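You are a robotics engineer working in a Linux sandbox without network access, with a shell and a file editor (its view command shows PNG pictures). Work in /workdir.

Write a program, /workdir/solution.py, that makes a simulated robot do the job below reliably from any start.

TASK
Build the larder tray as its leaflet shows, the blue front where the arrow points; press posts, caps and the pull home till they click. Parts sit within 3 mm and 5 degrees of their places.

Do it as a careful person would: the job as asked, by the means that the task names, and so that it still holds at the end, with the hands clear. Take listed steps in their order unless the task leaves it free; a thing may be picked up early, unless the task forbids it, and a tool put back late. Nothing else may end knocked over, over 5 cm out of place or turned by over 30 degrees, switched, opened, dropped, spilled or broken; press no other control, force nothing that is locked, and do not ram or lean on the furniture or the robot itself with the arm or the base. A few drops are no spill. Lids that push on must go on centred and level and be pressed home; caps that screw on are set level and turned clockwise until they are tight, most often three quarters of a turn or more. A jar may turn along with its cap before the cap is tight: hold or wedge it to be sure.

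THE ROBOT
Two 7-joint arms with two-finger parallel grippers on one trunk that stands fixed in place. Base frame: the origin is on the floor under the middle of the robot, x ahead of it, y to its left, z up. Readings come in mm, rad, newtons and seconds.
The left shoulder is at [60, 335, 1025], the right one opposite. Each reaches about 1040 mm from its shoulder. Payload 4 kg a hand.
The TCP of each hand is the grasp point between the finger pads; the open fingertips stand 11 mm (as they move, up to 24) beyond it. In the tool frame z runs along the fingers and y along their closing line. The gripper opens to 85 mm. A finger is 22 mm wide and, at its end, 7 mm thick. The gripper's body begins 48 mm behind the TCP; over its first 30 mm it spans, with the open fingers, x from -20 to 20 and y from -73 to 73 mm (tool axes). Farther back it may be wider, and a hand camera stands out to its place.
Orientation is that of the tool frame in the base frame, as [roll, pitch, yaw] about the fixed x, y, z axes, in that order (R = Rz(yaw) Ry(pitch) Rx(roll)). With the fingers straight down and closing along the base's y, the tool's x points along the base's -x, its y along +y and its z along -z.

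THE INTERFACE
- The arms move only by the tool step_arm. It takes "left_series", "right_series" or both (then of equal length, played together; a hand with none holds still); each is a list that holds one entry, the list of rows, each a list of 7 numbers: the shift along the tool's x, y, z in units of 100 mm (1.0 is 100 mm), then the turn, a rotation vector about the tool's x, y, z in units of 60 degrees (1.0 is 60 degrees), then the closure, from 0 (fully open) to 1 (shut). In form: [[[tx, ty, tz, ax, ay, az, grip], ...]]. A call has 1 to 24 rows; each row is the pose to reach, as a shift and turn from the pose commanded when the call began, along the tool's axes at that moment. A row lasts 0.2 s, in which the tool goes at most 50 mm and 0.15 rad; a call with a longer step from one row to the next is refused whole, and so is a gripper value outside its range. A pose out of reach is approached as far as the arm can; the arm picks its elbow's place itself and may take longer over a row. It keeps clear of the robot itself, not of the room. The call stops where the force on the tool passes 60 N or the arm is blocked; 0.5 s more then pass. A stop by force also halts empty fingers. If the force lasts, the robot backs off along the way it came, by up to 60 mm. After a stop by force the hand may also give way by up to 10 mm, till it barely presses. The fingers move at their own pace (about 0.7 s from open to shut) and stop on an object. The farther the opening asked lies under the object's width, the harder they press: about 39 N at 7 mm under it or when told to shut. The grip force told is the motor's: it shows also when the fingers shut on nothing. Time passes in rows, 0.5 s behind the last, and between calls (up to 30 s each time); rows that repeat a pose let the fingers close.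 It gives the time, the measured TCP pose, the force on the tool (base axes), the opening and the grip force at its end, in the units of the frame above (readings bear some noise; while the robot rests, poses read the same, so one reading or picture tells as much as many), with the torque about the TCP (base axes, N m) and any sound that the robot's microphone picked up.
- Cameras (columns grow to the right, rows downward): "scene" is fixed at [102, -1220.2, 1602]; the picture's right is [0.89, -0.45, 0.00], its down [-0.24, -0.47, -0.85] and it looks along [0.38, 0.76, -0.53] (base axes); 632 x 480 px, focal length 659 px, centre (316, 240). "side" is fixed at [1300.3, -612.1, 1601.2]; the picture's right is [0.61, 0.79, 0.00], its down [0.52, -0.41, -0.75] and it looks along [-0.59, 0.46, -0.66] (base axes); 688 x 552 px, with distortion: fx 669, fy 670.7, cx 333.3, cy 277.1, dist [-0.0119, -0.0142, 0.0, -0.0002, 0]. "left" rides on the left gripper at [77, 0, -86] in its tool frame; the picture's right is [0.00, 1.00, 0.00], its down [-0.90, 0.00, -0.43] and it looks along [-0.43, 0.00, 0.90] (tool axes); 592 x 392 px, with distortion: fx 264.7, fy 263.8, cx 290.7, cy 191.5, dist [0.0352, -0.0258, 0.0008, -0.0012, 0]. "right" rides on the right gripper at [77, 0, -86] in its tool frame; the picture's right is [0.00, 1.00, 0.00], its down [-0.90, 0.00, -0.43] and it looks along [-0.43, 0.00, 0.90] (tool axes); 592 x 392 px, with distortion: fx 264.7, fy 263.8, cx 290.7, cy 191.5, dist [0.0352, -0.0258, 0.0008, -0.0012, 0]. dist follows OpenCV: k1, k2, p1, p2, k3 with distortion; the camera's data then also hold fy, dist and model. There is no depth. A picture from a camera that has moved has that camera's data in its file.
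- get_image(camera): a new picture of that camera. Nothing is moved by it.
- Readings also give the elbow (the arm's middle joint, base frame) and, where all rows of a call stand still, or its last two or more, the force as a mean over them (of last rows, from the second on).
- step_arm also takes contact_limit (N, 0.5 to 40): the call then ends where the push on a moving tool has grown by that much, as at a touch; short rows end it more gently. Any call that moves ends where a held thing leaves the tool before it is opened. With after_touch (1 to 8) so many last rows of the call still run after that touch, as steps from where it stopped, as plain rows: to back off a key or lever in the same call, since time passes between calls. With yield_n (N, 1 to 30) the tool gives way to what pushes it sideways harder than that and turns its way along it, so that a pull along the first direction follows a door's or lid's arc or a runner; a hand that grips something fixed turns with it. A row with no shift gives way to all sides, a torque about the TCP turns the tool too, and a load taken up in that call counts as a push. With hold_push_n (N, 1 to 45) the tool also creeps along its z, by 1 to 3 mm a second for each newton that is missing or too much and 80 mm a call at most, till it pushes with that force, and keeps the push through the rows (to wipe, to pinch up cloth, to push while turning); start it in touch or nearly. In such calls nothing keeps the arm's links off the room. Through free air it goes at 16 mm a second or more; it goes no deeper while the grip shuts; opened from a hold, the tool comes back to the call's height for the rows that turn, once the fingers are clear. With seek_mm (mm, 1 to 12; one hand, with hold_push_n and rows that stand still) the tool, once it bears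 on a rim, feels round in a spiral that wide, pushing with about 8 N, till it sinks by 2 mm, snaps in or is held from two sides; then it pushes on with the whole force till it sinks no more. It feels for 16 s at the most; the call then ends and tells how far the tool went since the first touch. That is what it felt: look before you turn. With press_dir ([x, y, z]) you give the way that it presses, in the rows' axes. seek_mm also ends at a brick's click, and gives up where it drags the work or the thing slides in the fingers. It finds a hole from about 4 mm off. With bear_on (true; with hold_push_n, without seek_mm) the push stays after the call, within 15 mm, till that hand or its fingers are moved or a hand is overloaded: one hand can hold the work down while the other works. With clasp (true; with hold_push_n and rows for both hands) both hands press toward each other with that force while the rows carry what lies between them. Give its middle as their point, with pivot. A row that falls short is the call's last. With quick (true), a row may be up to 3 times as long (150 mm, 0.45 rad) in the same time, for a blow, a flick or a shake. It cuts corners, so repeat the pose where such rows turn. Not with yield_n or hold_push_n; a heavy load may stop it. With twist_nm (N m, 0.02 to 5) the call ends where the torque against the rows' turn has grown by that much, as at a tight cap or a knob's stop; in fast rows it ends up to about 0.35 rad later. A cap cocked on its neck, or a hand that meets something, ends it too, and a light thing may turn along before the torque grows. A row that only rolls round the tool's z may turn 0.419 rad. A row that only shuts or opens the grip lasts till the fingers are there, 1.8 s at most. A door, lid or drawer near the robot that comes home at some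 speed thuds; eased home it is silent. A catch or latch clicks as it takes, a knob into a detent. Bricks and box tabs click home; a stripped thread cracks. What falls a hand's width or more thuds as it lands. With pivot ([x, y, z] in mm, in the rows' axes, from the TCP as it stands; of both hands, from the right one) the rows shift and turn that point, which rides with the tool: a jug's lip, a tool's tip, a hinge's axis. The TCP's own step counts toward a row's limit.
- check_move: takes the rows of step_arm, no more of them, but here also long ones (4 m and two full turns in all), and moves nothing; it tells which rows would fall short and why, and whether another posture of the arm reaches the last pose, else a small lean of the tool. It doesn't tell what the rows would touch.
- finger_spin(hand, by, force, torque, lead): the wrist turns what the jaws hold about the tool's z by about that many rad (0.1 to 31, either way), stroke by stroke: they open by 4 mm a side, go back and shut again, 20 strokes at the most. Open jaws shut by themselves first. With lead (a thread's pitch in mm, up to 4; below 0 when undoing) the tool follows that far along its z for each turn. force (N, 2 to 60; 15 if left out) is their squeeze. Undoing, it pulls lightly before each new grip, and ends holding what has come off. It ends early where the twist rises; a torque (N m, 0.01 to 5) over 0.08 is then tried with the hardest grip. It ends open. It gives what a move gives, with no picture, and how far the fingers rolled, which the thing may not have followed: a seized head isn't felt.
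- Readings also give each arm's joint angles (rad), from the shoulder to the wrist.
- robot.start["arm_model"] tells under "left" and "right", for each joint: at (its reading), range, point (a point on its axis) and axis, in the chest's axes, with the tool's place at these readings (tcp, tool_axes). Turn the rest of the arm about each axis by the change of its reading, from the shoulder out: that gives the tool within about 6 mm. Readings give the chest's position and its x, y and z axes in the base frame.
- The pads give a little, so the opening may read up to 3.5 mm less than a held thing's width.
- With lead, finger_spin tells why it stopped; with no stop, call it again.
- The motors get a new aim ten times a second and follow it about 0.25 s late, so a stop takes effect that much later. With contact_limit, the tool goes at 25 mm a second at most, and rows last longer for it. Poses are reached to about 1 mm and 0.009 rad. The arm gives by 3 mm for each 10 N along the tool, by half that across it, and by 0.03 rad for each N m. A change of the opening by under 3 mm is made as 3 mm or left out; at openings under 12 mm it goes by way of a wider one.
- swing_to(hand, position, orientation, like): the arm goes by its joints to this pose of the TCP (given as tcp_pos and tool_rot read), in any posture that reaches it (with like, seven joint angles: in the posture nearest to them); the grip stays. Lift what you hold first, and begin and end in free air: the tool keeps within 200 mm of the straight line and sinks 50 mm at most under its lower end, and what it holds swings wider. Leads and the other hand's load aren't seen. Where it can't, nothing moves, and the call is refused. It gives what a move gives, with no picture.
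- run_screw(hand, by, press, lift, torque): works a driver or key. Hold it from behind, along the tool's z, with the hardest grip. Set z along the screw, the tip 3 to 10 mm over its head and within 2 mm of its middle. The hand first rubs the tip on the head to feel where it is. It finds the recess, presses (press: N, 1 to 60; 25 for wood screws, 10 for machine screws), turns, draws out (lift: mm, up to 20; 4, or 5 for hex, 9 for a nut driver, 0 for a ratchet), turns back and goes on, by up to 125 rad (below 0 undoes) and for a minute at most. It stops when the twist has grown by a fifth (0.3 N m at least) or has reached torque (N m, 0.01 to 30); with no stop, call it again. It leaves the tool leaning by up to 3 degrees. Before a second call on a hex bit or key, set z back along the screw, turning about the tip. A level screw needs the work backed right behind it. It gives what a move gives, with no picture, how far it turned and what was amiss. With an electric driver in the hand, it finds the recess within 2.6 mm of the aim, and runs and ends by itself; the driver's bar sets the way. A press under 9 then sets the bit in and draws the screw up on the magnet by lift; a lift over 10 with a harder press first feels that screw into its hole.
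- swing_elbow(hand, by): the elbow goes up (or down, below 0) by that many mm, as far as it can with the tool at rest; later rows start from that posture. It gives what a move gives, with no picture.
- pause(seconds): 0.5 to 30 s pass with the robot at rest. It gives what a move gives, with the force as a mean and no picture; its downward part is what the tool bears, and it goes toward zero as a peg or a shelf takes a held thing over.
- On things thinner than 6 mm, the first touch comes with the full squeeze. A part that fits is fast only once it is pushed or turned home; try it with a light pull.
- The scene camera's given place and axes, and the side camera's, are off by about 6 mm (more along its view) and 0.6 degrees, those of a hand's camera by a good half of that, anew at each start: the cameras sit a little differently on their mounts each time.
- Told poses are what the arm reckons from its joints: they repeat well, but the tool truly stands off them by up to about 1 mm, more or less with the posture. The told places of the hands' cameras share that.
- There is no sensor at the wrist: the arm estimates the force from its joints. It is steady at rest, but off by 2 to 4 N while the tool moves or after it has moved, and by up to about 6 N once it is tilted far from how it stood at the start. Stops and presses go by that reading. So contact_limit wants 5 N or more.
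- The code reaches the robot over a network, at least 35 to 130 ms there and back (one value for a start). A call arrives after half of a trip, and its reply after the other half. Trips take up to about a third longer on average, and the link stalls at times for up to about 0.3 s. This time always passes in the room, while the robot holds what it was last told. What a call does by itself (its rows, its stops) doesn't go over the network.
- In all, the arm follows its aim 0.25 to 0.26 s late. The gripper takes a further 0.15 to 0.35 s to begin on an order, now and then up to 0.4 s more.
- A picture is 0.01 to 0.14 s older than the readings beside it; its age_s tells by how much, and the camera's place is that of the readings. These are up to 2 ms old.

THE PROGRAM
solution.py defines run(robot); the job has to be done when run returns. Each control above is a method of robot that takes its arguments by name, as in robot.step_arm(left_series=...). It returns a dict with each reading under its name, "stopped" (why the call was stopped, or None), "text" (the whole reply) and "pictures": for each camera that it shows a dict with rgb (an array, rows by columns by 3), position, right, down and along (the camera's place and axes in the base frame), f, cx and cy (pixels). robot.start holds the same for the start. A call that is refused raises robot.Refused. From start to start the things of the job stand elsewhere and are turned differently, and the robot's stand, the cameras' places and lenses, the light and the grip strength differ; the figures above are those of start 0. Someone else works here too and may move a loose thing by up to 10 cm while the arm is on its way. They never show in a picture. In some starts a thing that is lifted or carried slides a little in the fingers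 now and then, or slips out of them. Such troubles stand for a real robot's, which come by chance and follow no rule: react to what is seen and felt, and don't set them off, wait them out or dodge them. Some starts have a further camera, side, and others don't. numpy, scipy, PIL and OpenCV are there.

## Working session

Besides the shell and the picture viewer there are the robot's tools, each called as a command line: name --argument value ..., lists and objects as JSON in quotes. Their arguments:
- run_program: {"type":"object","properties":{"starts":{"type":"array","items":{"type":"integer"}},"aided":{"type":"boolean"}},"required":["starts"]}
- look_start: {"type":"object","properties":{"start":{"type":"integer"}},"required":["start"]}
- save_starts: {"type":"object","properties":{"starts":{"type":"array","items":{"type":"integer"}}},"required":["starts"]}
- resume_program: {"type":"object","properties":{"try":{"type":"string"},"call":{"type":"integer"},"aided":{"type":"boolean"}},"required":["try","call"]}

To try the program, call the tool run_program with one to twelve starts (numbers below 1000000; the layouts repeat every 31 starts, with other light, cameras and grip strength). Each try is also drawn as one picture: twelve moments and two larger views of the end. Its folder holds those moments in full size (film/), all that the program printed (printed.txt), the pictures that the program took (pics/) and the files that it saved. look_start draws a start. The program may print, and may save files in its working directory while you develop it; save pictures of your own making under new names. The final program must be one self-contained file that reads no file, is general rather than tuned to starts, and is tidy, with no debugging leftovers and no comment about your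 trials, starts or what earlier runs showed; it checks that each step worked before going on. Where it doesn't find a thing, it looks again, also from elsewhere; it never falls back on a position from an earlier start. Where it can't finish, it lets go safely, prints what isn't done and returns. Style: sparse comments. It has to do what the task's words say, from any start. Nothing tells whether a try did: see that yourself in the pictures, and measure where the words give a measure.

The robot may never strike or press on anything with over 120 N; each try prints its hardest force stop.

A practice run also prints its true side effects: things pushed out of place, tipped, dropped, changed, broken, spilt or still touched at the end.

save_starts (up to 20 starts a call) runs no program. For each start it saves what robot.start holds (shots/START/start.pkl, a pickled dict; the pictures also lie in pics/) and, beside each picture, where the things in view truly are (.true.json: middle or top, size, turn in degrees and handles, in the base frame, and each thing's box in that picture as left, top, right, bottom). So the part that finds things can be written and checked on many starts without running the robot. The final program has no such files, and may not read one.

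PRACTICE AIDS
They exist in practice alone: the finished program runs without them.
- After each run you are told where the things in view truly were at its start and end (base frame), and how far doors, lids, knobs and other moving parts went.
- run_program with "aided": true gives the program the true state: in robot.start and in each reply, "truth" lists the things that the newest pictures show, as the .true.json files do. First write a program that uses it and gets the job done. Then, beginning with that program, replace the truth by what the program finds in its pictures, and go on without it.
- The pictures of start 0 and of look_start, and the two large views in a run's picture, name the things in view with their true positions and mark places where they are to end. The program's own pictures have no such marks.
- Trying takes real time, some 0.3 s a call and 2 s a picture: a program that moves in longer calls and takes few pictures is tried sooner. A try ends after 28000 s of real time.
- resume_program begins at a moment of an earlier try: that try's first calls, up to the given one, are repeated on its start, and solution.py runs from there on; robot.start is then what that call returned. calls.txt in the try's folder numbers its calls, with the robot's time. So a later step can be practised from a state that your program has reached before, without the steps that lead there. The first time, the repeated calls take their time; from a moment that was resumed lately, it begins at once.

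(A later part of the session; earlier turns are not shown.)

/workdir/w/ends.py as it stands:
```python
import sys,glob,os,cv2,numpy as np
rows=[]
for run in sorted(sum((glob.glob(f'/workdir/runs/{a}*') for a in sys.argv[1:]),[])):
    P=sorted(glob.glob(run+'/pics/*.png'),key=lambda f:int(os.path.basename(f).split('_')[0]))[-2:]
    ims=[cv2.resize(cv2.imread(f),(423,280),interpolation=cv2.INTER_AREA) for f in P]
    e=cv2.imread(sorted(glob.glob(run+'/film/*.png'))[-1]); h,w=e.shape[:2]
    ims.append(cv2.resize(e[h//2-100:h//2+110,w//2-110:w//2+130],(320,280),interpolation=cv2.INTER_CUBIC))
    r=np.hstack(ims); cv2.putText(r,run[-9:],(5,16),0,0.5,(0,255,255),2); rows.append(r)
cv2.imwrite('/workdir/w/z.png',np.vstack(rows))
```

run_program --starts '[2032,2019,2020,2048]'

```text
start 2032: the program ran to its end; ended at 1197 s after 800 calls; force stops 0; side effects: none; picture: runs/055_start2032/film.png
truly, at the start (base frame, mm): side pane middle [695.0, 340.0, 785.0], turned 0.0 degrees; gallery rail middle [695.0, 185.0, 770.0], turned 0.0 degrees; side pane middle [695.0, 290.0, 785.0], turned 0.0 degrees; gallery rail middle [695.0, 137.0, 770.0], turned 0.0 degrees; front panel middle [763.0, -498.0, 803.0], turned -90.0 degrees; back panel middle [763.0, -446.0, 803.0], turned -90.0 degrees; long divider middle [695.0, 238.0, 781.0], turned 0.0 degrees; cross divider middle [763.0, -394.0, 781.0], turned -90.0 degrees; cross divider middle [763.0, -342.0, 781.0], turned -90.0 degrees; corner post middle [625.0, -321.0, 811.0], turned -90.0 degrees; post cap middle [572.0, -17.0, 758.0], turned -44.0 degrees; corner post middle [625.0, -377.0, 811.0], turned -90.0 degrees; post cap middle [519.0, -369.0, 753.0], turned 84.0 degrees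; corner post middle [625.0, -433.0, 811.0], turned -90.0 degrees; post cap middle [554.0, -237.0, 758.0], turned 159.0 degrees; corner post middle [625.0, -489.0, 811.0], turned -90.0 degrees
truly, at the end (base frame, mm): side pane middle [624.0, -80.0, 797.0], turned -90.0 degrees; gallery rail middle [804.0, -80.0, 854.0], turned 90.0 degrees; side pane middle [805.0, -81.0, 797.0], turned 90.0 degrees; gallery rail middle [625.0, -80.0, 854.0], turned -90.0 degrees; front panel middle [716.0, 69.0, 815.0], turned -90.0 degrees; back panel middle [714.0, -230.0, 815.0], turned -91.0 degrees; long divider middle [714.0, -80.0, 788.0], turned -90.0 degrees; cross divider middle [714.0, -30.0, 788.0], turned -90.0 degrees; cross divider middle [714.0, -130.0, 788.0], turned -90.0 degrees; corner post middle [805.0, 70.0, 814.0], turned 0.0 degrees; post cap middle [624.0, -230.0, 870.0], turned -90.0 degrees; corner post middle [804.0, -230.0, 814.0], turned 1.0 degrees; post cap middle [805.0, 70.0, 870.0], turned 90.0 degrees; corner post middle [625.0, 70.0, 814.0], turned -90.0 degrees; post cap middle [804.0, -230.0, 870.0], turned 179.0 degrees; corner post middle [624.0, -230.0, 814.0], turned -90.0 degrees
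The tray is built.

start 2019: the program ran to its end; ended at 1161 s after 793 calls; force stops 0; side effects: none; picture: runs/055_start2019/film.png
truly, at the start (base frame, mm): side pane middle [695.0, 490.0, 785.0], turned 0.0 degrees; gallery rail middle [695.0, 335.0, 770.0], turned 0.0 degrees; side pane middle [695.0, 440.0, 785.0], turned 0.0 degrees; gallery rail middle [695.0, 287.0, 770.0], turned 0.0 degrees; front panel middle [763.0, -348.0, 803.0], turned -90.0 degrees; back panel middle [763.0, -296.0, 803.0], turned -90.0 degrees; long divider middle [695.0, 388.0, 781.0], turned 0.0 degrees; cross divider middle [763.0, -244.0, 781.0], turned -90.0 degrees; cross divider middle [763.0, -192.0, 781.0], turned -90.0 degrees; corner post middle [625.0, -171.0, 811.0], turned -90.0 degrees; post cap middle [521.0, -139.0, 753.0], turned 90.0 degrees; corner post middle [625.0, -227.0, 811.0], turned -90.0 degrees; post cap middle [542.0, 27.0, 758.0], turned -22.0 degrees; corner post middle [625.0, -283.0, 811.0], turned -90.0 degrees; post cap middle [526.0, -222.0, 756.0], turned -130.0 degrees; corner post middle [625.0, -339.0, 811.0], turned -90.0 degrees
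truly, at the end (base frame, mm): side pane middle [625.0, 69.0, 797.0], turned -90.0 degrees; gallery rail middle [805.0, 69.0, 854.0], turned -90.0 degrees; side pane middle [805.0, 70.0, 797.0], turned -90.0 degrees; gallery rail middle [625.0, 70.0, 854.0], turned -90.0 degrees; front panel middle [714.0, 220.0, 815.0], turned -90.0 degrees; back panel middle [716.0, -80.0, 815.0], turned -90.0 degrees; long divider middle [715.0, 70.0, 788.0], turned -90.0 degrees; cross divider middle [715.0, 120.0, 788.0], turned -90.0 degrees; cross divider middle [716.0, 20.0, 788.0], turned -90.0 degrees; corner post middle [805.0, 220.0, 814.0], turned 0.0 degrees; post cap middle [625.0, 220.0, 870.0], turned 90.0 degrees; corner post middle [805.0, -80.0, 814.0], turned 1.0 degrees; post cap middle [805.0, 220.0, 870.0], turned 0.0 degrees; corner post middle [625.0, 220.0, 814.0], turned -90.0 degrees; post cap middle [625.0, -80.0, 870.0], turned -90.0 degrees; corner post middle [625.0, -80.0, 814.0], turned -90.0 degrees
The tray is built.

start 2020: the program ran to its end; ended at 1295 s after 936 calls; force stops 0; side effects: none; picture: runs/055_start2020/film.png
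truly, at the start (base frame, mm): side pane middle [695.0, 340.0, 785.0], turned 0.0 degrees; gallery rail middle [695.0, 185.0, 770.0], turned 0.0 degrees; side pane middle [695.0, 290.0, 785.0], turned 0.0 degrees; gallery rail middle [695.0, 137.0, 770.0], turned 0.0 degrees; front panel middle [763.0, -498.0, 803.0], turned -90.0 degrees; back panel middle [763.0, -446.0, 803.0], turned -90.0 degrees; long divider middle [695.0, 238.0, 781.0], turned 0.0 degrees; cross divider middle [763.0, -394.0, 781.0], turned -90.0 degrees; cross divider middle [763.0, -342.0, 781.0], turned -90.0 degrees; corner post middle [625.0, -321.0, 811.0], turned -90.0 degrees; post cap middle [564.0, -159.0, 758.0], turned -92.0 degrees; corner post middle [625.0, -377.0, 811.0], turned -90.0 degrees; post cap middle [502.0, -496.0, 746.0], turned 2.0 degrees; corner post middle [625.0, -433.0, 811.0], turned -90.0 degrees; post cap middle [570.0, -307.0, 758.0], turned -121.0 degrees; corner post middle [625.0, -489.0, 811.0], turned -90.0 degrees
truly, at the end (base frame, mm): side pane middle [624.0, -81.0, 797.0], turned -90.0 degrees; gallery rail middle [805.0, -81.0, 854.0], turned 90.0 degrees; side pane middle [805.0, -80.0, 797.0], turned 90.0 degrees; gallery rail middle [625.0, -80.0, 854.0], turned -90.0 degrees; front panel middle [715.0, 70.0, 815.0], turned -90.0 degrees; back panel middle [715.0, -230.0, 815.0], turned -90.0 degrees; long divider middle [715.0, -80.0, 788.0], turned -90.0 degrees; cross divider middle [715.0, -30.0, 788.0], turned -90.0 degrees; cross divider middle [715.0, -130.0, 788.0], turned -90.0 degrees; corner post middle [805.0, 70.0, 814.0], turned 0.0 degrees; post cap middle [805.0, 70.0, 870.0], turned -90.0 degrees; corner post middle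 [805.0, -230.0, 814.0], turned 1.0 degrees; post cap middle [625.0, -230.0, 870.0], turned 90.0 degrees; corner post middle [625.0, 70.0, 814.0], turned -89.0 degrees; post cap middle [805.0, -230.0, 870.0], turned -90.0 degrees; corner post middle [625.0, -230.0, 814.0], turned -90.0 degrees
The tray is built.

start 2048: the program ran to its end; ended at 1148 s after 796 calls; force stops 0; side effects: none; picture: runs/055_start2048/film.png
truly, at the start (base frame, mm): side pane middle [695.0, 390.0, 785.0], turned 0.0 degrees; gallery rail middle [695.0, 235.0, 770.0], turned 0.0 degrees; side pane middle [695.0, 340.0, 785.0], turned 0.0 degrees; gallery rail middle [695.0, 187.0, 770.0], turned 0.0 degrees; front panel middle [763.0, -448.0, 803.0], turned -90.0 degrees; back panel middle [763.0, -396.0, 803.0], turned -90.0 degrees; long divider middle [695.0, 288.0, 781.0], turned 0.0 degrees; cross divider middle [763.0, -344.0, 781.0], turned -90.0 degrees; cross divider middle [763.0, -292.0, 781.0], turned -90.0 degrees; corner post middle [625.0, -271.0, 811.0], turned -90.0 degrees; post cap middle [567.0, -437.0, 758.0], turned -94.0 degrees; corner post middle [625.0, -327.0, 811.0], turned -90.0 degrees; post cap middle [556.0, -216.0, 758.0], turned -92.0 degrees; corner post middle [625.0, -383.0, 811.0], turned -90.0 degrees; post cap middle [518.0, -392.0, 753.0], turned 170.0 degrees; corner post middle [625.0, -439.0, 811.0], turned -90.0 degrees
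truly, at the end (base frame, mm): side pane middle [625.0, -31.0, 797.0], turned -90.0 degrees; gallery rail middle [805.0, -30.0, 854.0], turned 90.0 degrees; side pane middle [805.0, -30.0, 797.0], turned -90.0 degrees; gallery rail middle [626.0, -30.0, 854.0], turned -90.0 degrees; front panel middle [716.0, 120.0, 815.0], turned -90.0 degrees; back panel middle [716.0, -180.0, 815.0], turned -90.0 degrees; long divider middle [715.0, -30.0, 788.0], turned -90.0 degrees; cross divider middle [716.0, 20.0, 788.0], turned -90.0 degrees; cross divider middle [715.0, -80.0, 788.0], turned -90.0 degrees; corner post middle [806.0, 120.0, 814.0], turned 0.0 degrees; post cap middle [805.0, -180.0, 870.0], turned -90.0 degrees; corner post middle [805.0, -180.0, 814.0], turned -180.0 degrees; post cap middle [626.0, 120.0, 870.0], turned -90.0 degrees; corner post middle [626.0, 120.0, 814.0], turned -90.0 degrees; post cap middle [806.0, 120.0, 870.0], turned -180.0 degrees; corner post middle [625.0, -180.0, 814.0], turned -89.0 degrees
The tray is built.
```

```bash
cd /workdir && cmp solution.py w/final_v4.py && echo same && OMP_NUM_THREADS=1 python3 w/ends.py 055 && ls -d */ && wc solution.py
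```

```text
same
__pycache__/
pics/
runs/
shots/
start0/
w/
  1955  12873 102735 solution.py
```

View /workdir/w/z.png

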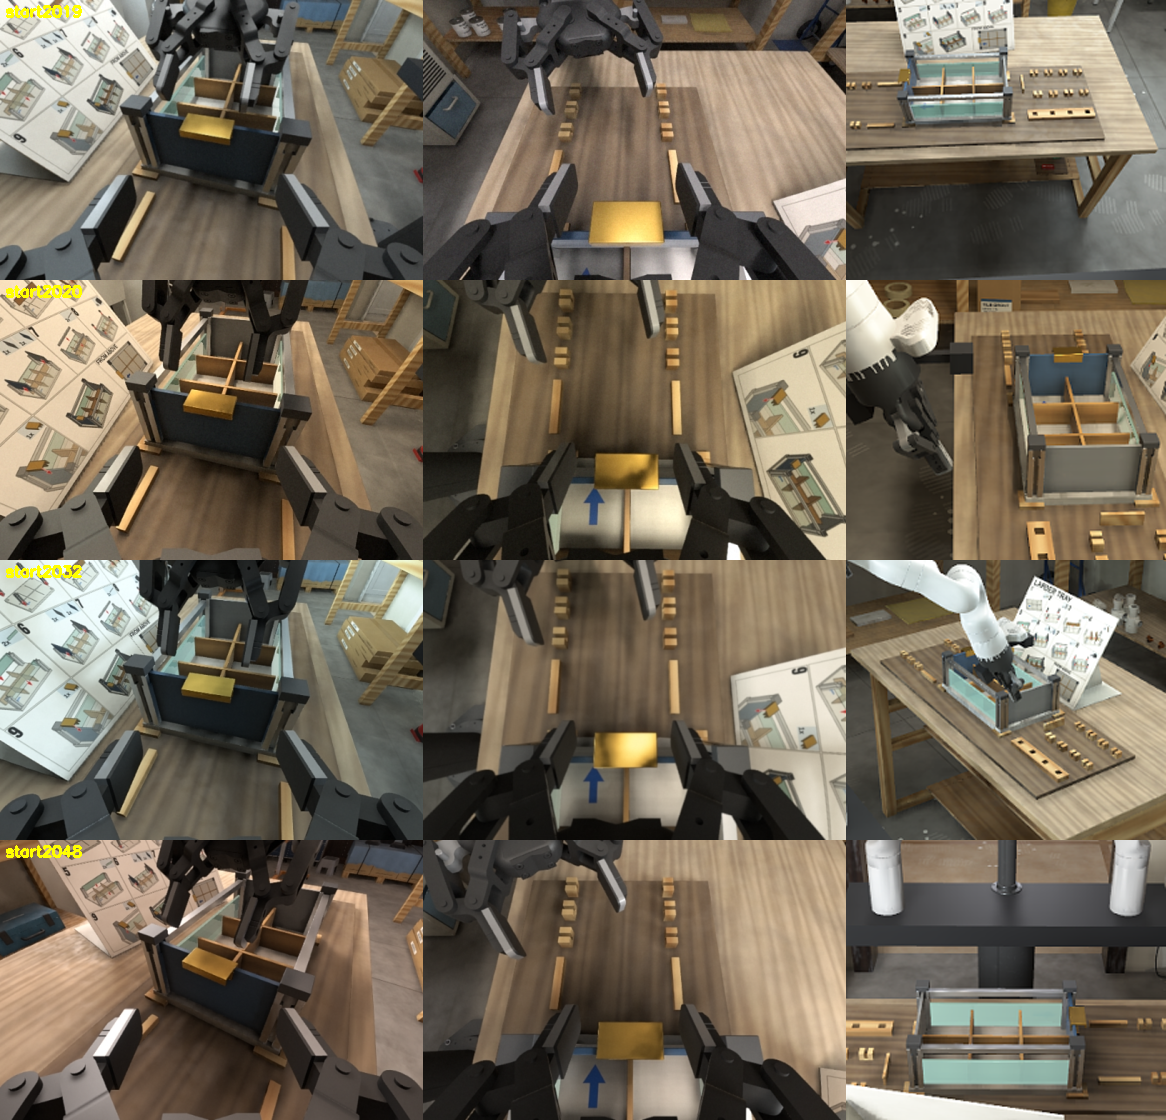

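run_program --starts '[2024,2026,2030]'

```text
start 2024: the program ran to its end; ended at 1741 s after 1092 calls; force stops 0; side effects: none; picture: runs/056_start2024/film.png
truly, at the start (base frame, mm): side pane middle [695.0, 490.0, 785.0], turned 0.0 degrees; gallery rail middle [695.0, 335.0, 770.0], turned 0.0 degrees; side pane middle [695.0, 440.0, 785.0], turned 0.0 degrees; gallery rail middle [695.0, 287.0, 770.0], turned 0.0 degrees; front panel middle [763.0, -348.0, 803.0], turned -90.0 degrees; back panel middle [763.0, -296.0, 803.0], turned -90.0 degrees; long divider middle [695.0, 388.0, 781.0], turned 0.0 degrees; cross divider middle [763.0, -244.0, 781.0], turned -90.0 degrees; cross divider middle [763.0, -192.0, 781.0], turned -90.0 degrees; corner post middle [625.0, -171.0, 811.0], turned -90.0 degrees; post cap middle [715.0, -384.0, 753.0], turned -177.0 degrees; corner post middle [625.0, -227.0, 811.0], turned -90.0 degrees; post cap middle [540.0, -81.0, 758.0], turned -158.0 degrees; corner post middle [625.0, -283.0, 811.0], turned -90.0 degrees; post cap middle [610.0, -385.0, 753.0], turned -94.0 degrees; corner post middle [625.0, -339.0, 811.0], turned -90.0 degrees
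truly, at the end (base frame, mm): side pane middle [625.0, 70.0, 797.0], turned -90.0 degrees; gallery rail middle [805.0, 70.0, 854.0], turned -90.0 degrees; side pane middle [806.0, 69.0, 797.0], turned -90.0 degrees; gallery rail middle [625.0, 71.0, 854.0], turned -90.0 degrees; front panel middle [717.0, 221.0, 815.0], turned -90.0 degrees; back panel middle [716.0, -79.0, 815.0], turned -90.0 degrees; long divider middle [715.0, 71.0, 788.0], turned -90.0 degrees; cross divider middle [715.0, 121.0, 788.0], turned -90.0 degrees; cross divider middle [715.0, 21.0, 788.0], turned -90.0 degrees; corner post middle [806.0, 220.0, 814.0], turned 0.0 degrees; post cap middle [625.0, -79.0, 870.0], turned -90.0 degrees; corner post middle [805.0, -80.0, 814.0], turned -1.0 degrees; post cap middle [806.0, 220.0, 870.0], turned -90.0 degrees; corner post middle [626.0, 221.0, 814.0], turned -90.0 degrees; post cap middle [805.0, -80.0, 870.0], turned 179.0 degrees; corner post middle [625.0, -79.0, 814.0], turned -90.0 degrees
Setback: cross divider 2 slipped out of the fingers
Setback: rail 1 slipped out of the fingers
The tray is built.

start 2026: the program ran to its end; ended at 1326 s after 935 calls; force stops 0; side effects: none; picture: runs/056_start2026/film.png
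truly, at the start (base frame, mm): side pane middle [695.0, 490.0, 785.0], turned 0.0 degrees; gallery rail middle [695.0, 335.0, 770.0], turned 0.0 degrees; side pane middle [695.0, 440.0, 785.0], turned 0.0 degrees; gallery rail middle [695.0, 287.0, 770.0], turned 0.0 degrees; front panel middle [763.0, -348.0, 803.0], turned -90.0 degrees; back panel middle [763.0, -296.0, 803.0], turned -90.0 degrees; long divider middle [695.0, 388.0, 781.0], turned 0.0 degrees; cross divider middle [763.0, -244.0, 781.0], turned -90.0 degrees; cross divider middle [763.0, -192.0, 781.0], turned -90.0 degrees; corner post middle [625.0, -171.0, 811.0], turned -90.0 degrees; post cap middle [536.0, -158.0, 758.0], turned 16.0 degrees; corner post middle [625.0, -227.0, 811.0], turned -90.0 degrees; post cap middle [545.0, -90.0, 758.0], turned 113.0 degrees; corner post middle [625.0, -283.0, 811.0], turned -90.0 degrees; post cap middle [560.0, -286.0, 758.0], turned -90.0 degrees; corner post middle [625.0, -339.0, 811.0], turned -90.0 degrees
truly, at the end (base frame, mm): side pane middle [624.0, 70.0, 797.0], turned -90.0 degrees; gallery rail middle [804.0, 71.0, 854.0], turned -90.0 degrees; side pane middle [805.0, 70.0, 797.0], turned -90.0 degrees; gallery rail middle [625.0, 71.0, 854.0], turned 90.0 degrees; front panel middle [715.0, 220.0, 815.0], turned -90.0 degrees; back panel middle [715.0, -80.0, 815.0], turned -90.0 degrees; long divider middle [715.0, 69.0, 788.0], turned -90.0 degrees; cross divider middle [715.0, 120.0, 788.0], turned -90.0 degrees; cross divider middle [714.0, 20.0, 788.0], turned -90.0 degrees; corner post middle [805.0, 219.0, 814.0], turned 0.0 degrees; post cap middle [625.0, 220.0, 870.0], turned -1.0 degrees; corner post middle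 [804.0, -81.0, 814.0], turned -1.0 degrees; post cap middle [804.0, -81.0, 870.0], turned 90.0 degrees; corner post middle [625.0, 220.0, 814.0], turned -91.0 degrees; post cap middle [805.0, 219.0, 870.0], turned -89.0 degrees; corner post middle [624.0, -80.0, 814.0], turned -90.0 degrees
Setback: rail 2 slipped out of the fingers
The tray is built.

start 2030: the program ran to its end; ended at 1178 s after 842 calls; force stops 0; side effects: none; picture: runs/056_start2030/film.png
truly, at the start (base frame, mm): side pane middle [695.0, 440.0, 785.0], turned 0.0 degrees; gallery rail middle [695.0, 285.0, 770.0], turned 0.0 degrees; side pane middle [695.0, 390.0, 785.0], turned 0.0 degrees; gallery rail middle [695.0, 237.0, 770.0], turned 0.0 degrees; front panel middle [763.0, -398.0, 803.0], turned -90.0 degrees; back panel middle [763.0, -346.0, 803.0], turned -90.0 degrees; long divider middle [695.0, 338.0, 781.0], turned 0.0 degrees; cross divider middle [763.0, -294.0, 781.0], turned -90.0 degrees; cross divider middle [763.0, -242.0, 781.0], turned -90.0 degrees; corner post middle [625.0, -221.0, 811.0], turned -90.0 degrees; post cap middle [526.0, -62.0, 756.0], turned -63.0 degrees; corner post middle [625.0, -277.0, 811.0], turned -90.0 degrees; post cap middle [564.0, -185.0, 758.0], turned 170.0 degrees; corner post middle [625.0, -333.0, 811.0], turned -90.0 degrees; post cap middle [554.0, -274.0, 758.0], turned 4.0 degrees; corner post middle [625.0, -389.0, 811.0], turned -90.0 degrees
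truly, at the end (base frame, mm): side pane middle [624.0, 18.0, 797.0], turned -90.0 degrees; gallery rail middle [804.0, 20.0, 854.0], turned -90.0 degrees; side pane middle [805.0, 20.0, 797.0], turned -90.0 degrees; gallery rail middle [625.0, 19.0, 854.0], turned -90.0 degrees; front panel middle [713.0, 170.0, 815.0], turned -90.0 degrees; back panel middle [715.0, -130.0, 815.0], turned -90.0 degrees; long divider middle [714.0, 20.0, 788.0], turned -90.0 degrees; cross divider middle [715.0, 70.0, 788.0], turned -90.0 degrees; cross divider middle [714.0, -30.0, 788.0], turned -90.0 degrees; corner post middle [804.0, 170.0, 814.0], turned 1.0 degrees; post cap middle [625.0, -130.0, 870.0], turned -90.0 degrees; corner post middle [805.0, -130.0, 814.0], turned -179.0 degrees; post cap middle [804.0, 170.0, 870.0], turned -180.0 degrees; corner post middle [624.0, 170.0, 814.0], turned -89.0 degrees; post cap middle [805.0, -130.0, 870.0], turned 0.0 degrees; corner post middle [625.0, -130.0, 814.0], turned -89.0 degrees
The tray is built.
```

```bash
cd /workdir && cmp solution.py w/final_v4.py && echo same && ls runs | tail -5 && OMP_NUM_THREADS=1 python3 w/ends.py 056
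```

```text
same
055_start2032
055_start2048
056_start2024
056_start2026
056_start2030
```

View /workdir/w/z.png

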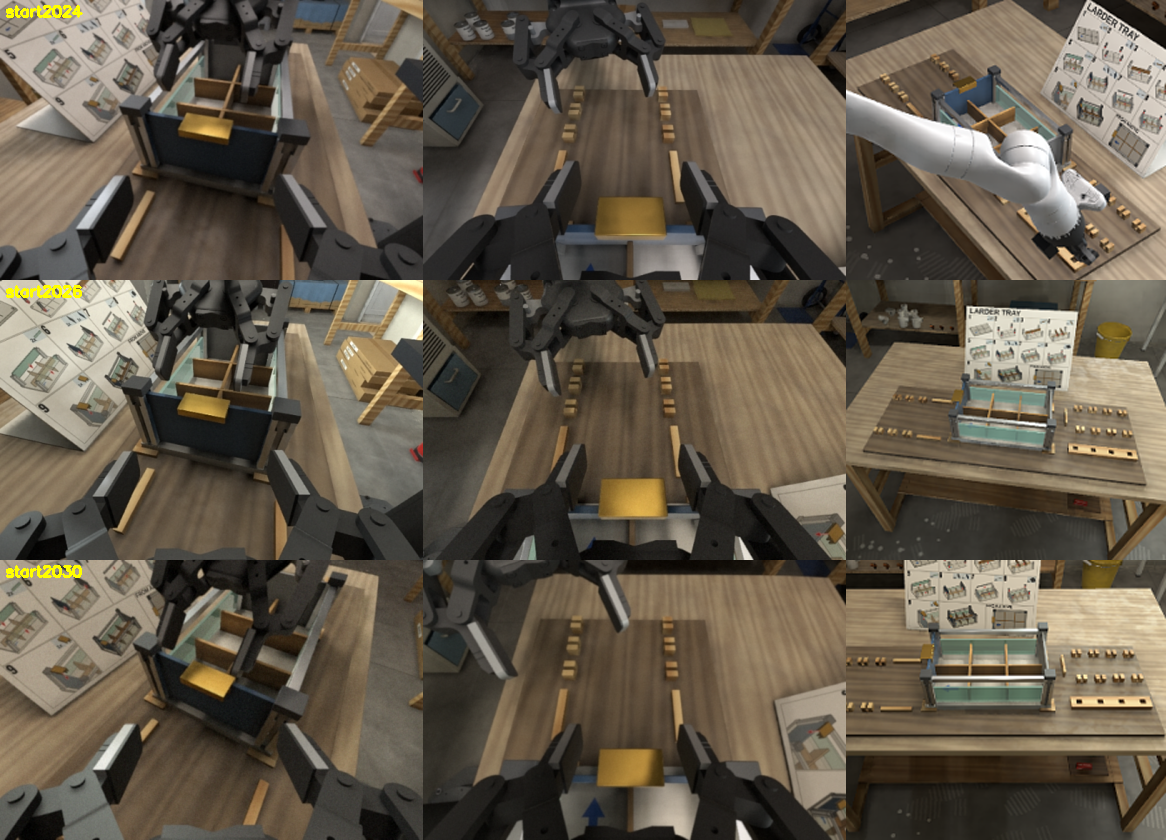

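run_program --starts '[2037,2071,2035]'

```text
start 2037: the program ran to its end; ended at 1164 s after 811 calls; force stops 0; side effects: none; picture: runs/057_start2037/film.png
truly, at the start (base frame, mm): side pane middle [695.0, 340.0, 785.0], turned 0.0 degrees; gallery rail middle [695.0, 185.0, 770.0], turned 0.0 degrees; side pane middle [695.0, 290.0, 785.0], turned 0.0 degrees; gallery rail middle [695.0, 137.0, 770.0], turned 0.0 degrees; front panel middle [763.0, -498.0, 803.0], turned -90.0 degrees; back panel middle [763.0, -446.0, 803.0], turned -90.0 degrees; long divider middle [695.0, 238.0, 781.0], turned 0.0 degrees; cross divider middle [763.0, -394.0, 781.0], turned -90.0 degrees; cross divider middle [763.0, -342.0, 781.0], turned -90.0 degrees; corner post middle [625.0, -321.0, 811.0], turned -90.0 degrees; post cap middle [551.0, -229.0, 758.0], turned 119.0 degrees; corner post middle [625.0, -377.0, 811.0], turned -90.0 degrees; post cap middle [564.0, -278.0, 758.0], turned -97.0 degrees; corner post middle [625.0, -433.0, 811.0], turned -90.0 degrees; post cap middle [526.0, -456.0, 756.0], turned -62.0 degrees; corner post middle [625.0, -489.0, 811.0], turned -90.0 degrees
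truly, at the end (base frame, mm): side pane middle [624.0, -81.0, 797.0], turned -90.0 degrees; gallery rail middle [804.0, -81.0, 854.0], turned 90.0 degrees; side pane middle [804.0, -81.0, 797.0], turned 90.0 degrees; gallery rail middle [624.0, -80.0, 854.0], turned -90.0 degrees; front panel middle [715.0, 69.0, 815.0], turned -90.0 degrees; back panel middle [715.0, -231.0, 815.0], turned -90.0 degrees; long divider middle [714.0, -81.0, 788.0], turned -90.0 degrees; cross divider middle [714.0, -31.0, 788.0], turned -90.0 degrees; cross divider middle [714.0, -130.0, 788.0], turned -90.0 degrees; corner post middle [804.0, 69.0, 814.0], turned -1.0 degrees; post cap middle [624.0, 69.0, 870.0], turned 90.0 degrees; corner post middle [804.0, -231.0, 814.0], turned 0.0 degrees; post cap middle [804.0, 69.0, 870.0], turned -90.0 degrees; corner post middle [624.0, 69.0, 814.0], turned -90.0 degrees; post cap middle [624.0, -231.0, 870.0], turned -92.0 degrees; corner post middle [624.0, -231.0, 814.0], turned -90.0 degrees
The tray is built.

start 2071: the program ran to its end; ended at 1174 s after 803 calls; force stops 0; side effects: none; picture: runs/057_start2071/film.png
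truly, at the start (base frame, mm): side pane middle [695.0, 490.0, 785.0], turned 0.0 degrees; gallery rail middle [695.0, 335.0, 770.0], turned 0.0 degrees; side pane middle [695.0, 440.0, 785.0], turned 0.0 degrees; gallery rail middle [695.0, 287.0, 770.0], turned 0.0 degrees; front panel middle [763.0, -348.0, 803.0], turned -90.0 degrees; back panel middle [763.0, -296.0, 803.0], turned -90.0 degrees; long divider middle [695.0, 388.0, 781.0], turned 0.0 degrees; cross divider middle [763.0, -244.0, 781.0], turned -90.0 degrees; cross divider middle [763.0, -192.0, 781.0], turned -90.0 degrees; corner post middle [625.0, -171.0, 811.0], turned -90.0 degrees; post cap middle [565.0, -6.0, 758.0], turned -62.0 degrees; corner post middle [625.0, -227.0, 811.0], turned -90.0 degrees; post cap middle [558.0, -123.0, 758.0], turned 60.0 degrees; corner post middle [625.0, -283.0, 811.0], turned -90.0 degrees; post cap middle [538.0, -264.0, 758.0], turned 73.0 degrees; corner post middle [625.0, -339.0, 811.0], turned -90.0 degrees
truly, at the end (base frame, mm): side pane middle [625.0, 70.0, 797.0], turned -90.0 degrees; gallery rail middle [805.0, 71.0, 854.0], turned -90.0 degrees; side pane middle [806.0, 69.0, 797.0], turned -90.0 degrees; gallery rail middle [625.0, 70.0, 854.0], turned -90.0 degrees; front panel middle [715.0, 220.0, 815.0], turned -90.0 degrees; back panel middle [715.0, -79.0, 815.0], turned -90.0 degrees; long divider middle [715.0, 70.0, 788.0], turned -90.0 degrees; cross divider middle [715.0, 120.0, 788.0], turned -90.0 degrees; cross divider middle [715.0, 20.0, 788.0], turned -90.0 degrees; corner post middle [806.0, 220.0, 814.0], turned 0.0 degrees; post cap middle [805.0, -80.0, 870.0], turned -90.0 degrees; corner post middle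 [805.0, -80.0, 814.0], turned 0.0 degrees; post cap middle [626.0, 220.0, 870.0], turned 90.0 degrees; corner post middle [626.0, 220.0, 814.0], turned -91.0 degrees; post cap middle [806.0, 220.0, 870.0], turned 89.0 degrees; corner post middle [625.0, -80.0, 814.0], turned -90.0 degrees
The tray is built.

start 2035: the program ran to its end; ended at 1157 s after 796 calls; force stops 0; side effects: none; picture: runs/057_start2035/film.png
truly, at the start (base frame, mm): side pane middle [695.0, 340.0, 785.0], turned 0.0 degrees; gallery rail middle [695.0, 185.0, 770.0], turned 0.0 degrees; side pane middle [695.0, 290.0, 785.0], turned 0.0 degrees; gallery rail middle [695.0, 137.0, 770.0], turned 0.0 degrees; front panel middle [763.0, -498.0, 803.0], turned -90.0 degrees; back panel middle [763.0, -446.0, 803.0], turned -90.0 degrees; long divider middle [695.0, 238.0, 781.0], turned 0.0 degrees; cross divider middle [763.0, -394.0, 781.0], turned -90.0 degrees; cross divider middle [763.0, -342.0, 781.0], turned -90.0 degrees; corner post middle [625.0, -321.0, 811.0], turned -90.0 degrees; post cap middle [547.0, -277.0, 758.0], turned -136.0 degrees; corner post middle [625.0, -377.0, 811.0], turned -90.0 degrees; post cap middle [575.0, -168.0, 758.0], turned 75.0 degrees; corner post middle [625.0, -433.0, 811.0], turned -90.0 degrees; post cap middle [516.0, -152.0, 753.0], turned -90.0 degrees; corner post middle [625.0, -489.0, 811.0], turned -90.0 degrees
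truly, at the end (base frame, mm): side pane middle [624.0, -80.0, 797.0], turned -90.0 degrees; gallery rail middle [804.0, -79.0, 854.0], turned 90.0 degrees; side pane middle [805.0, -81.0, 797.0], turned 90.0 degrees; gallery rail middle [624.0, -79.0, 854.0], turned -90.0 degrees; front panel middle [715.0, 71.0, 815.0], turned -90.0 degrees; back panel middle [715.0, -230.0, 815.0], turned -90.0 degrees; long divider middle [714.0, -80.0, 788.0], turned -90.0 degrees; cross divider middle [715.0, -29.0, 788.0], turned -90.0 degrees; cross divider middle [714.0, -130.0, 788.0], turned -90.0 degrees; corner post middle [805.0, 70.0, 814.0], turned 0.0 degrees; post cap middle [804.0, -230.0, 870.0], turned -180.0 degrees; corner post middle [804.0, -230.0, 814.0], turned 0.0 degrees; post cap middle [805.0, 70.0, 870.0], turned 90.0 degrees; corner post middle [625.0, 70.0, 814.0], turned -90.0 degrees; post cap middle [624.0, -230.0, 870.0], turned 0.0 degrees; corner post middle [624.0, -230.0, 814.0], turned -90.0 degrees
The tray is built.
```

```bash
cd /workdir && cmp solution.py w/final_v4.py && echo same && OMP_NUM_THREADS=1 python3 w/ends.py 057 && for d in runs/055_* runs/056_* runs/057_*; do echo "== $d"; cat $d/printed.txt; done; grep -nE "open\(|pickle|np\.load|imwrite|imread|truth|\.save" solution.py; grep -nE "^\s*(import|from) " solution.py; grep -n "#" solution.py | head -80
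```

```text
same
== runs/055_start2019
The tray is built.
== runs/055_start2020
The tray is built.
== runs/055_start2032
The tray is built.
== runs/055_start2048
The tray is built.
== runs/056_start2024
Setback: cross divider 2 slipped out of the fingers
Setback: rail 1 slipped out of the fingers
The tray is built.
== runs/056_start2026
Setback: rail 2 slipped out of the fingers
The tray is built.
== runs/056_start2030
The tray is built.
== runs/057_start2035
The tray is built.
== runs/057_start2037
The tray is built.
== runs/057_start2071
The tray is built.
6:import copy
7:import functools
8:import itertools
9:import math
10:import re
11:from dataclasses import dataclass, replace
13:import cv2
14:import numpy as np
15:from scipy.spatial.transform import Rotation
29:# ---------------------------------------------------------------- geometry
172:# ---------------------------------------------------------------- the kit
175:TABLE = np.array([(-222, -594), (310, 594)])    # as far as the arms reach
177:# Colours as warmth and greenness, which TINTS takes from the logarithms of red, green and blue; then brightness.
186:    top: float = 0        # height of the edge or face that is gripped
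187:    thick: float = 6      # between the jaws
188:    depths: tuple = ()    # how far the fingers may reach below the top
191:    rolls: tuple = (0,)   # of the hand against the part that its holder allows
192:    turns: tuple = (0, 180)    # about its height, and
193:    tumbles: tuple = (0,)      # about its length, after which it looks the same
194:    gates: tuple = ()     # heights over its seat at which it enters something
195:    holder: tuple = ()    # the same for its holder
196:    play: float = 0       # across its last gate, if it may go in leaning
197:    button: tuple = ()    # where it is pressed home
198:    bright: bool = False  # its edges run with the brighter side on their right
251:# name, kind, colour, place in its holder, place in the tray; in the leaflet's order
279:SHEET = turn(Y, 26.5)    # how the leaflet leans on its stand
288:    home: np.ndarray = None    # in its holder, and
289:    seat: np.ndarray = None    # in the tray, both in the kit's frame
312:# ---------------------------------------------------------------- vision
317:MOUNT, ZOOM, CENTRE, ZEROS = slice(6), 6, slice(7, 9), slice(9, 16)    # the entries of an arm's eye
671:        lines = np.dstack([(right ** 2 - down ** 2).sum(2), 2 * (right * down).sum(2)])    # at twice their angle
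727:# ---------------------------------------------------------------- the arms
730:SHOULDER_STIFFNESS = 6e5    # N mm / rad
794:        self.load = self.hold = self.grip = None    # the held part, its measured pose in the tool frame, the planned grip
805:        self.skew = rigid(self.jacobian(self.told) @ self.eye[ZEROS])    # of the true tool against the told one
914:            # The robot's own aim is not told: follow it through the readings, averaging out joint friction.
952:# ---------------------------------------------------------------- grips
954:HOVER = 14    # over the first gate, where a held part is measured
955:FAINT_MATCH, POOR_MATCH, FAIR_MATCH, GOOD_MATCH = 0.3, 0.45, 0.6, 0.72    # shares of a part's edges that are found where they should be
957:RETREATS = [(100, 150), (100, 0), (0, 0), (0, -100)]    # back and outward
958:SLANTS = [(-30, 60, 300), (0, 72, 300), (45, 72, 300), (90, 72, 300), (90, 45, 260), (40, 45, 260)]    # bearing, pitch, distance
959:PAD = np.array([(x, 0, -z) for x in np.linspace(-10, 10, 11) for z in np.r_[0.5:8, 9:37:2]])    # from the fingertip
965:    pose: np.ndarray     # of the tool in the part's frame
966:    patch: np.ndarray    # middle of the contact
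967:    roll: float          # of the hand against the part, till the jaws have turned it
980:    goal: np.ndarray = None    # None if the part must change hands first
981:    way: np.ndarray = None     # from the part to where the hand comes from
983:    drag: np.ndarray = None    # of the part, before it is gripped
1081:# ---------------------------------------------------------------- the job
1095:        self.tried = []    # tool poses at which the present step has gripped already
1114:    # -------- moving
1195:    # -------- looking
1203:            if norm(picture['position'] - apply(arm.told, arm.mount)) < 1.8:    # else the arm was still on its way
1309:            spots = [last] if part.kind is CAP else [last, *spots]    # loose_caps searches on for a cap
1454:    # -------- handling
1538:        slotted = part.kind.top > 40 and part.pose[Z, Z] > 0.98    # then it cannot follow a rolled hand
1854:    # -------- the steps
```

View /workdir/w/z.png

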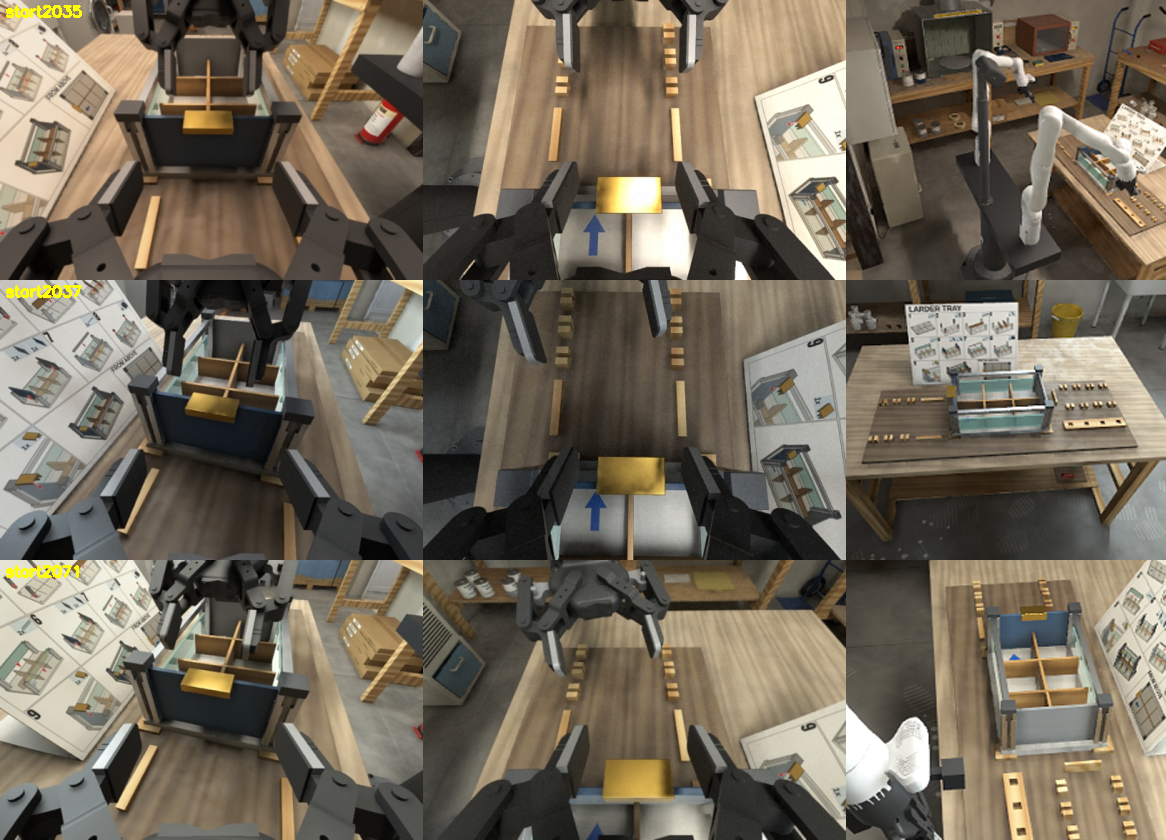

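```bash
cd /workdir && ls runs/057_start2035; head -c 900 runs/057_start2035/calls.txt; echo; for d in runs/055_* runs/056_* runs/057_*; do echo "$d clicks: $(grep -ci click $d/calls.txt) thuds: $(grep -ci thud $d/calls.txt)"; done; grep -n -i "click" solution.py
```

```text
calls.txt
film
film.png
pics
printed.txt
solution.py
1 1.3 s step_arm
2 6.7 s swing_to
3 7.5 s step_arm
4 17.5 s swing_to
5 17.6 s check_move
6 20.5 s step_arm
7 20.6 s get_image
8 21.3 s check_move
9 23.6 s step_arm
10 23.6 s get_image
11 23.7 s check_move
12 26.3 s step_arm
13 26.3 s get_image
14 26.4 s check_move
15 30.4 s step_arm
16 30.4 s get_image
17 30.5 s check_move
18 33.8 s step_arm
19 33.9 s get_image
20 34.0 s check_move
21 38.6 s step_arm
22 38.7 s get_image
23 38.8 s check_move
24 43.4 s step_arm
25 43.4 s get_image
26 43.5 s check_move
27 46.4 s step_arm
28 46.4 s get_image
29 46.5 s check_move
30 48.0 s step_arm
31 48.1 s get_image
32 48.1 s check_move
33 50.4 s step_arm
34 50.4 s get_image
35 50.5 s check_move
36 54.2 s step_arm
37 65.7 s swing_to
38 65.7 s check_move
39 69.2 s step_arm
40 69.3 s get_image
41 69.3 s check_move
42 71.7 s step_arm
43 71.8 s get_image
44 71.8 s check_move
45 75.8 s step_arm
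46 75.8 s get_ima
runs/055_start2019 clicks: 0 thuds: 0
runs/055_start2020 clicks: 0 thuds: 0
runs/055_start2032 clicks: 0 thuds: 0
runs/055_start2048 clicks: 0 thuds: 0
runs/056_start2024 clicks: 0 thuds: 0
runs/056_start2026 clicks: 0 thuds: 0
runs/056_start2030 clicks: 0 thuds: 0
runs/057_start2035 clicks: 0 thuds: 0
runs/057_start2037 clicks: 0 thuds: 0
runs/057_start2071 clicks: 0 thuds: 0
770:    """Calls the robot's controls and listens for a part that clicks home or pops off again."""
773:        self.robot, self.start, self.clicked = robot, robot.start, False
780:        for sound in re.findall('snap|click|pop', ' '.join(re.findall('heard:.*', reply['text']))):
781:            self.clicked = sound != 'pop'
1823:        return bool(part and part.kind.button) and self.robot.clicked
1842:        """Presses on the part with shut fingertips till it clicks."""
1847:            if not self.robot.clicked:
1850:        self.vain_presses = 0 if self.robot.clicked else self.vain_presses + 1
1852:            raise Setback(f'{part.name} did not click')
1920:        self.handled, self.tried, self.robot.clicked = None, [], False
```

```bash
cd /workdir && sed -n 1850,1955p solution.py
```

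```text
        self.vain_presses = 0 if self.robot.clicked else self.vain_presses + 1
        if self.vain_presses:
            raise Setback(f'{part.name} did not click')

    # -------- the steps

    def regrip(self, cap):
        """Sets a cap down in a better place or position."""
        places = self.resting_places()
        self.bring(*self.pick(cap, places), places, ())
        spot, cap.pose = cap.centre, None
        cap.pose = self.locate_cap(spot)

    def clear_caps(self):
        """Moves the caps that no hand could take once the tray stands."""
        tray = self.base.pose @ boxes((-104, 104, -164, 164, 0, 110))
        world = np.concatenate([self.fixtures.solids, self.stand.solids, tray])
        for cap in self.loose_caps():
            if not self.plan(cap, self.resting_places(), world) and self.plan(cap, self.resting_places()):
                self.regrip(cap)

    def choose_cap(self, part):
        """The caps are all alike: lets the one that is easiest to bring to this seat be the part."""
        for _ in range(4):
            caps = self.loose_caps()
            in_the_way = [cap for cap in caps if apart(self.base.pose @ part.seat, cap.pose)[0] < 25]
            plans = {cap: self.plan(cap, self.seats(part)) for cap in in_the_way or caps}
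            if not plans:
                raise Setback(f'{part.name} was not found')
            if any(plans.values()):
                cap = min(filter(plans.get, plans), key=lambda cap: plans[cap].cost)
                part.pose, cap.pose = cap.pose, part.pose
                return
            self.regrip(max(plans, key=lambda cap: cap.pose[Z, Z]))
        raise Setback(f'{part.name} cannot be brought to its post')

    def mount(self, part):
        self.handled = part
        if not self.fast(part) and not self.seated(part):
            if part.kind is CAP:
                self.choose_cap(part)
            self.bring(*self.pick(part, self.seats(part)), self.seats(part), part.kind.gates)
            part.seat, self.vain_presses = inv(self.base.pose) @ part.pose, 0
            if not self.fast(part):
                self.check(part)
        if part.kind.button:
            if not self.fast(part):
                self.press(part)
            part.pose = self.base.pose @ part.seat
        part.done = True

    def recover(self):
        """Frees the hands and finds out where the part is now."""
        for arm in self.arms:
            if self.fast(arm.load):
                arm.let_go()
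            elif gap(arm.body(arm.pose), self.solids(arm.load)) < 15:
                arm.move(arm.drawn_in(shifted(arm.aim, upward(arm.aim), 30)), speed=10, contact_limit=15)
        for arm in self.arms:
            if arm.load and arm.load.home is not None and not self.returning:
                self.returning = True
                self.put_back(arm)
            elif arm.load:
                self.set_down(arm)
        self.returning = False
        if self.handled and not self.fast(self.handled):
            self.find_again(self.handled)

    def persist(self, step, tries=12):
        """Tries a step till it works, and puts things in order after each setback."""
        self.handled, self.tried, self.robot.clicked = None, [], False
        for attempt in range(tries):
            try:
                if attempt:
                    self.recover()
                return step()
            except Setback as setback:
                print(f'Setback: {setback}')
        raise Setback('too many setbacks in one step')

    def build(self):
        for arm in self.arms:
            arm.jaws(85)
            if not arm.swing_home():
                self.park(arm)
        self.persist(self.calibrate, 3)
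        self.persist(self.sort_panels)
        self.persist(self.clear_caps)
        for part in self.parts:
            self.persist(functools.partial(self.mount, part))

    def withdraw(self, arm):
        if arm.load:
            self.set_down(arm)
        self.park(arm)


def run(robot):
    job = Job(robot)
    for step in (job.build, *(functools.partial(job.withdraw, arm) for arm in job.arms)):
        try:
            step()
        except Exception as error:
            print(f'Stopped: {error}')
    missing = [part.name for part in job.parts if not part.done]
    print(f'Not done: {", ".join(missing)}' if missing else 'The tray is built.')
```

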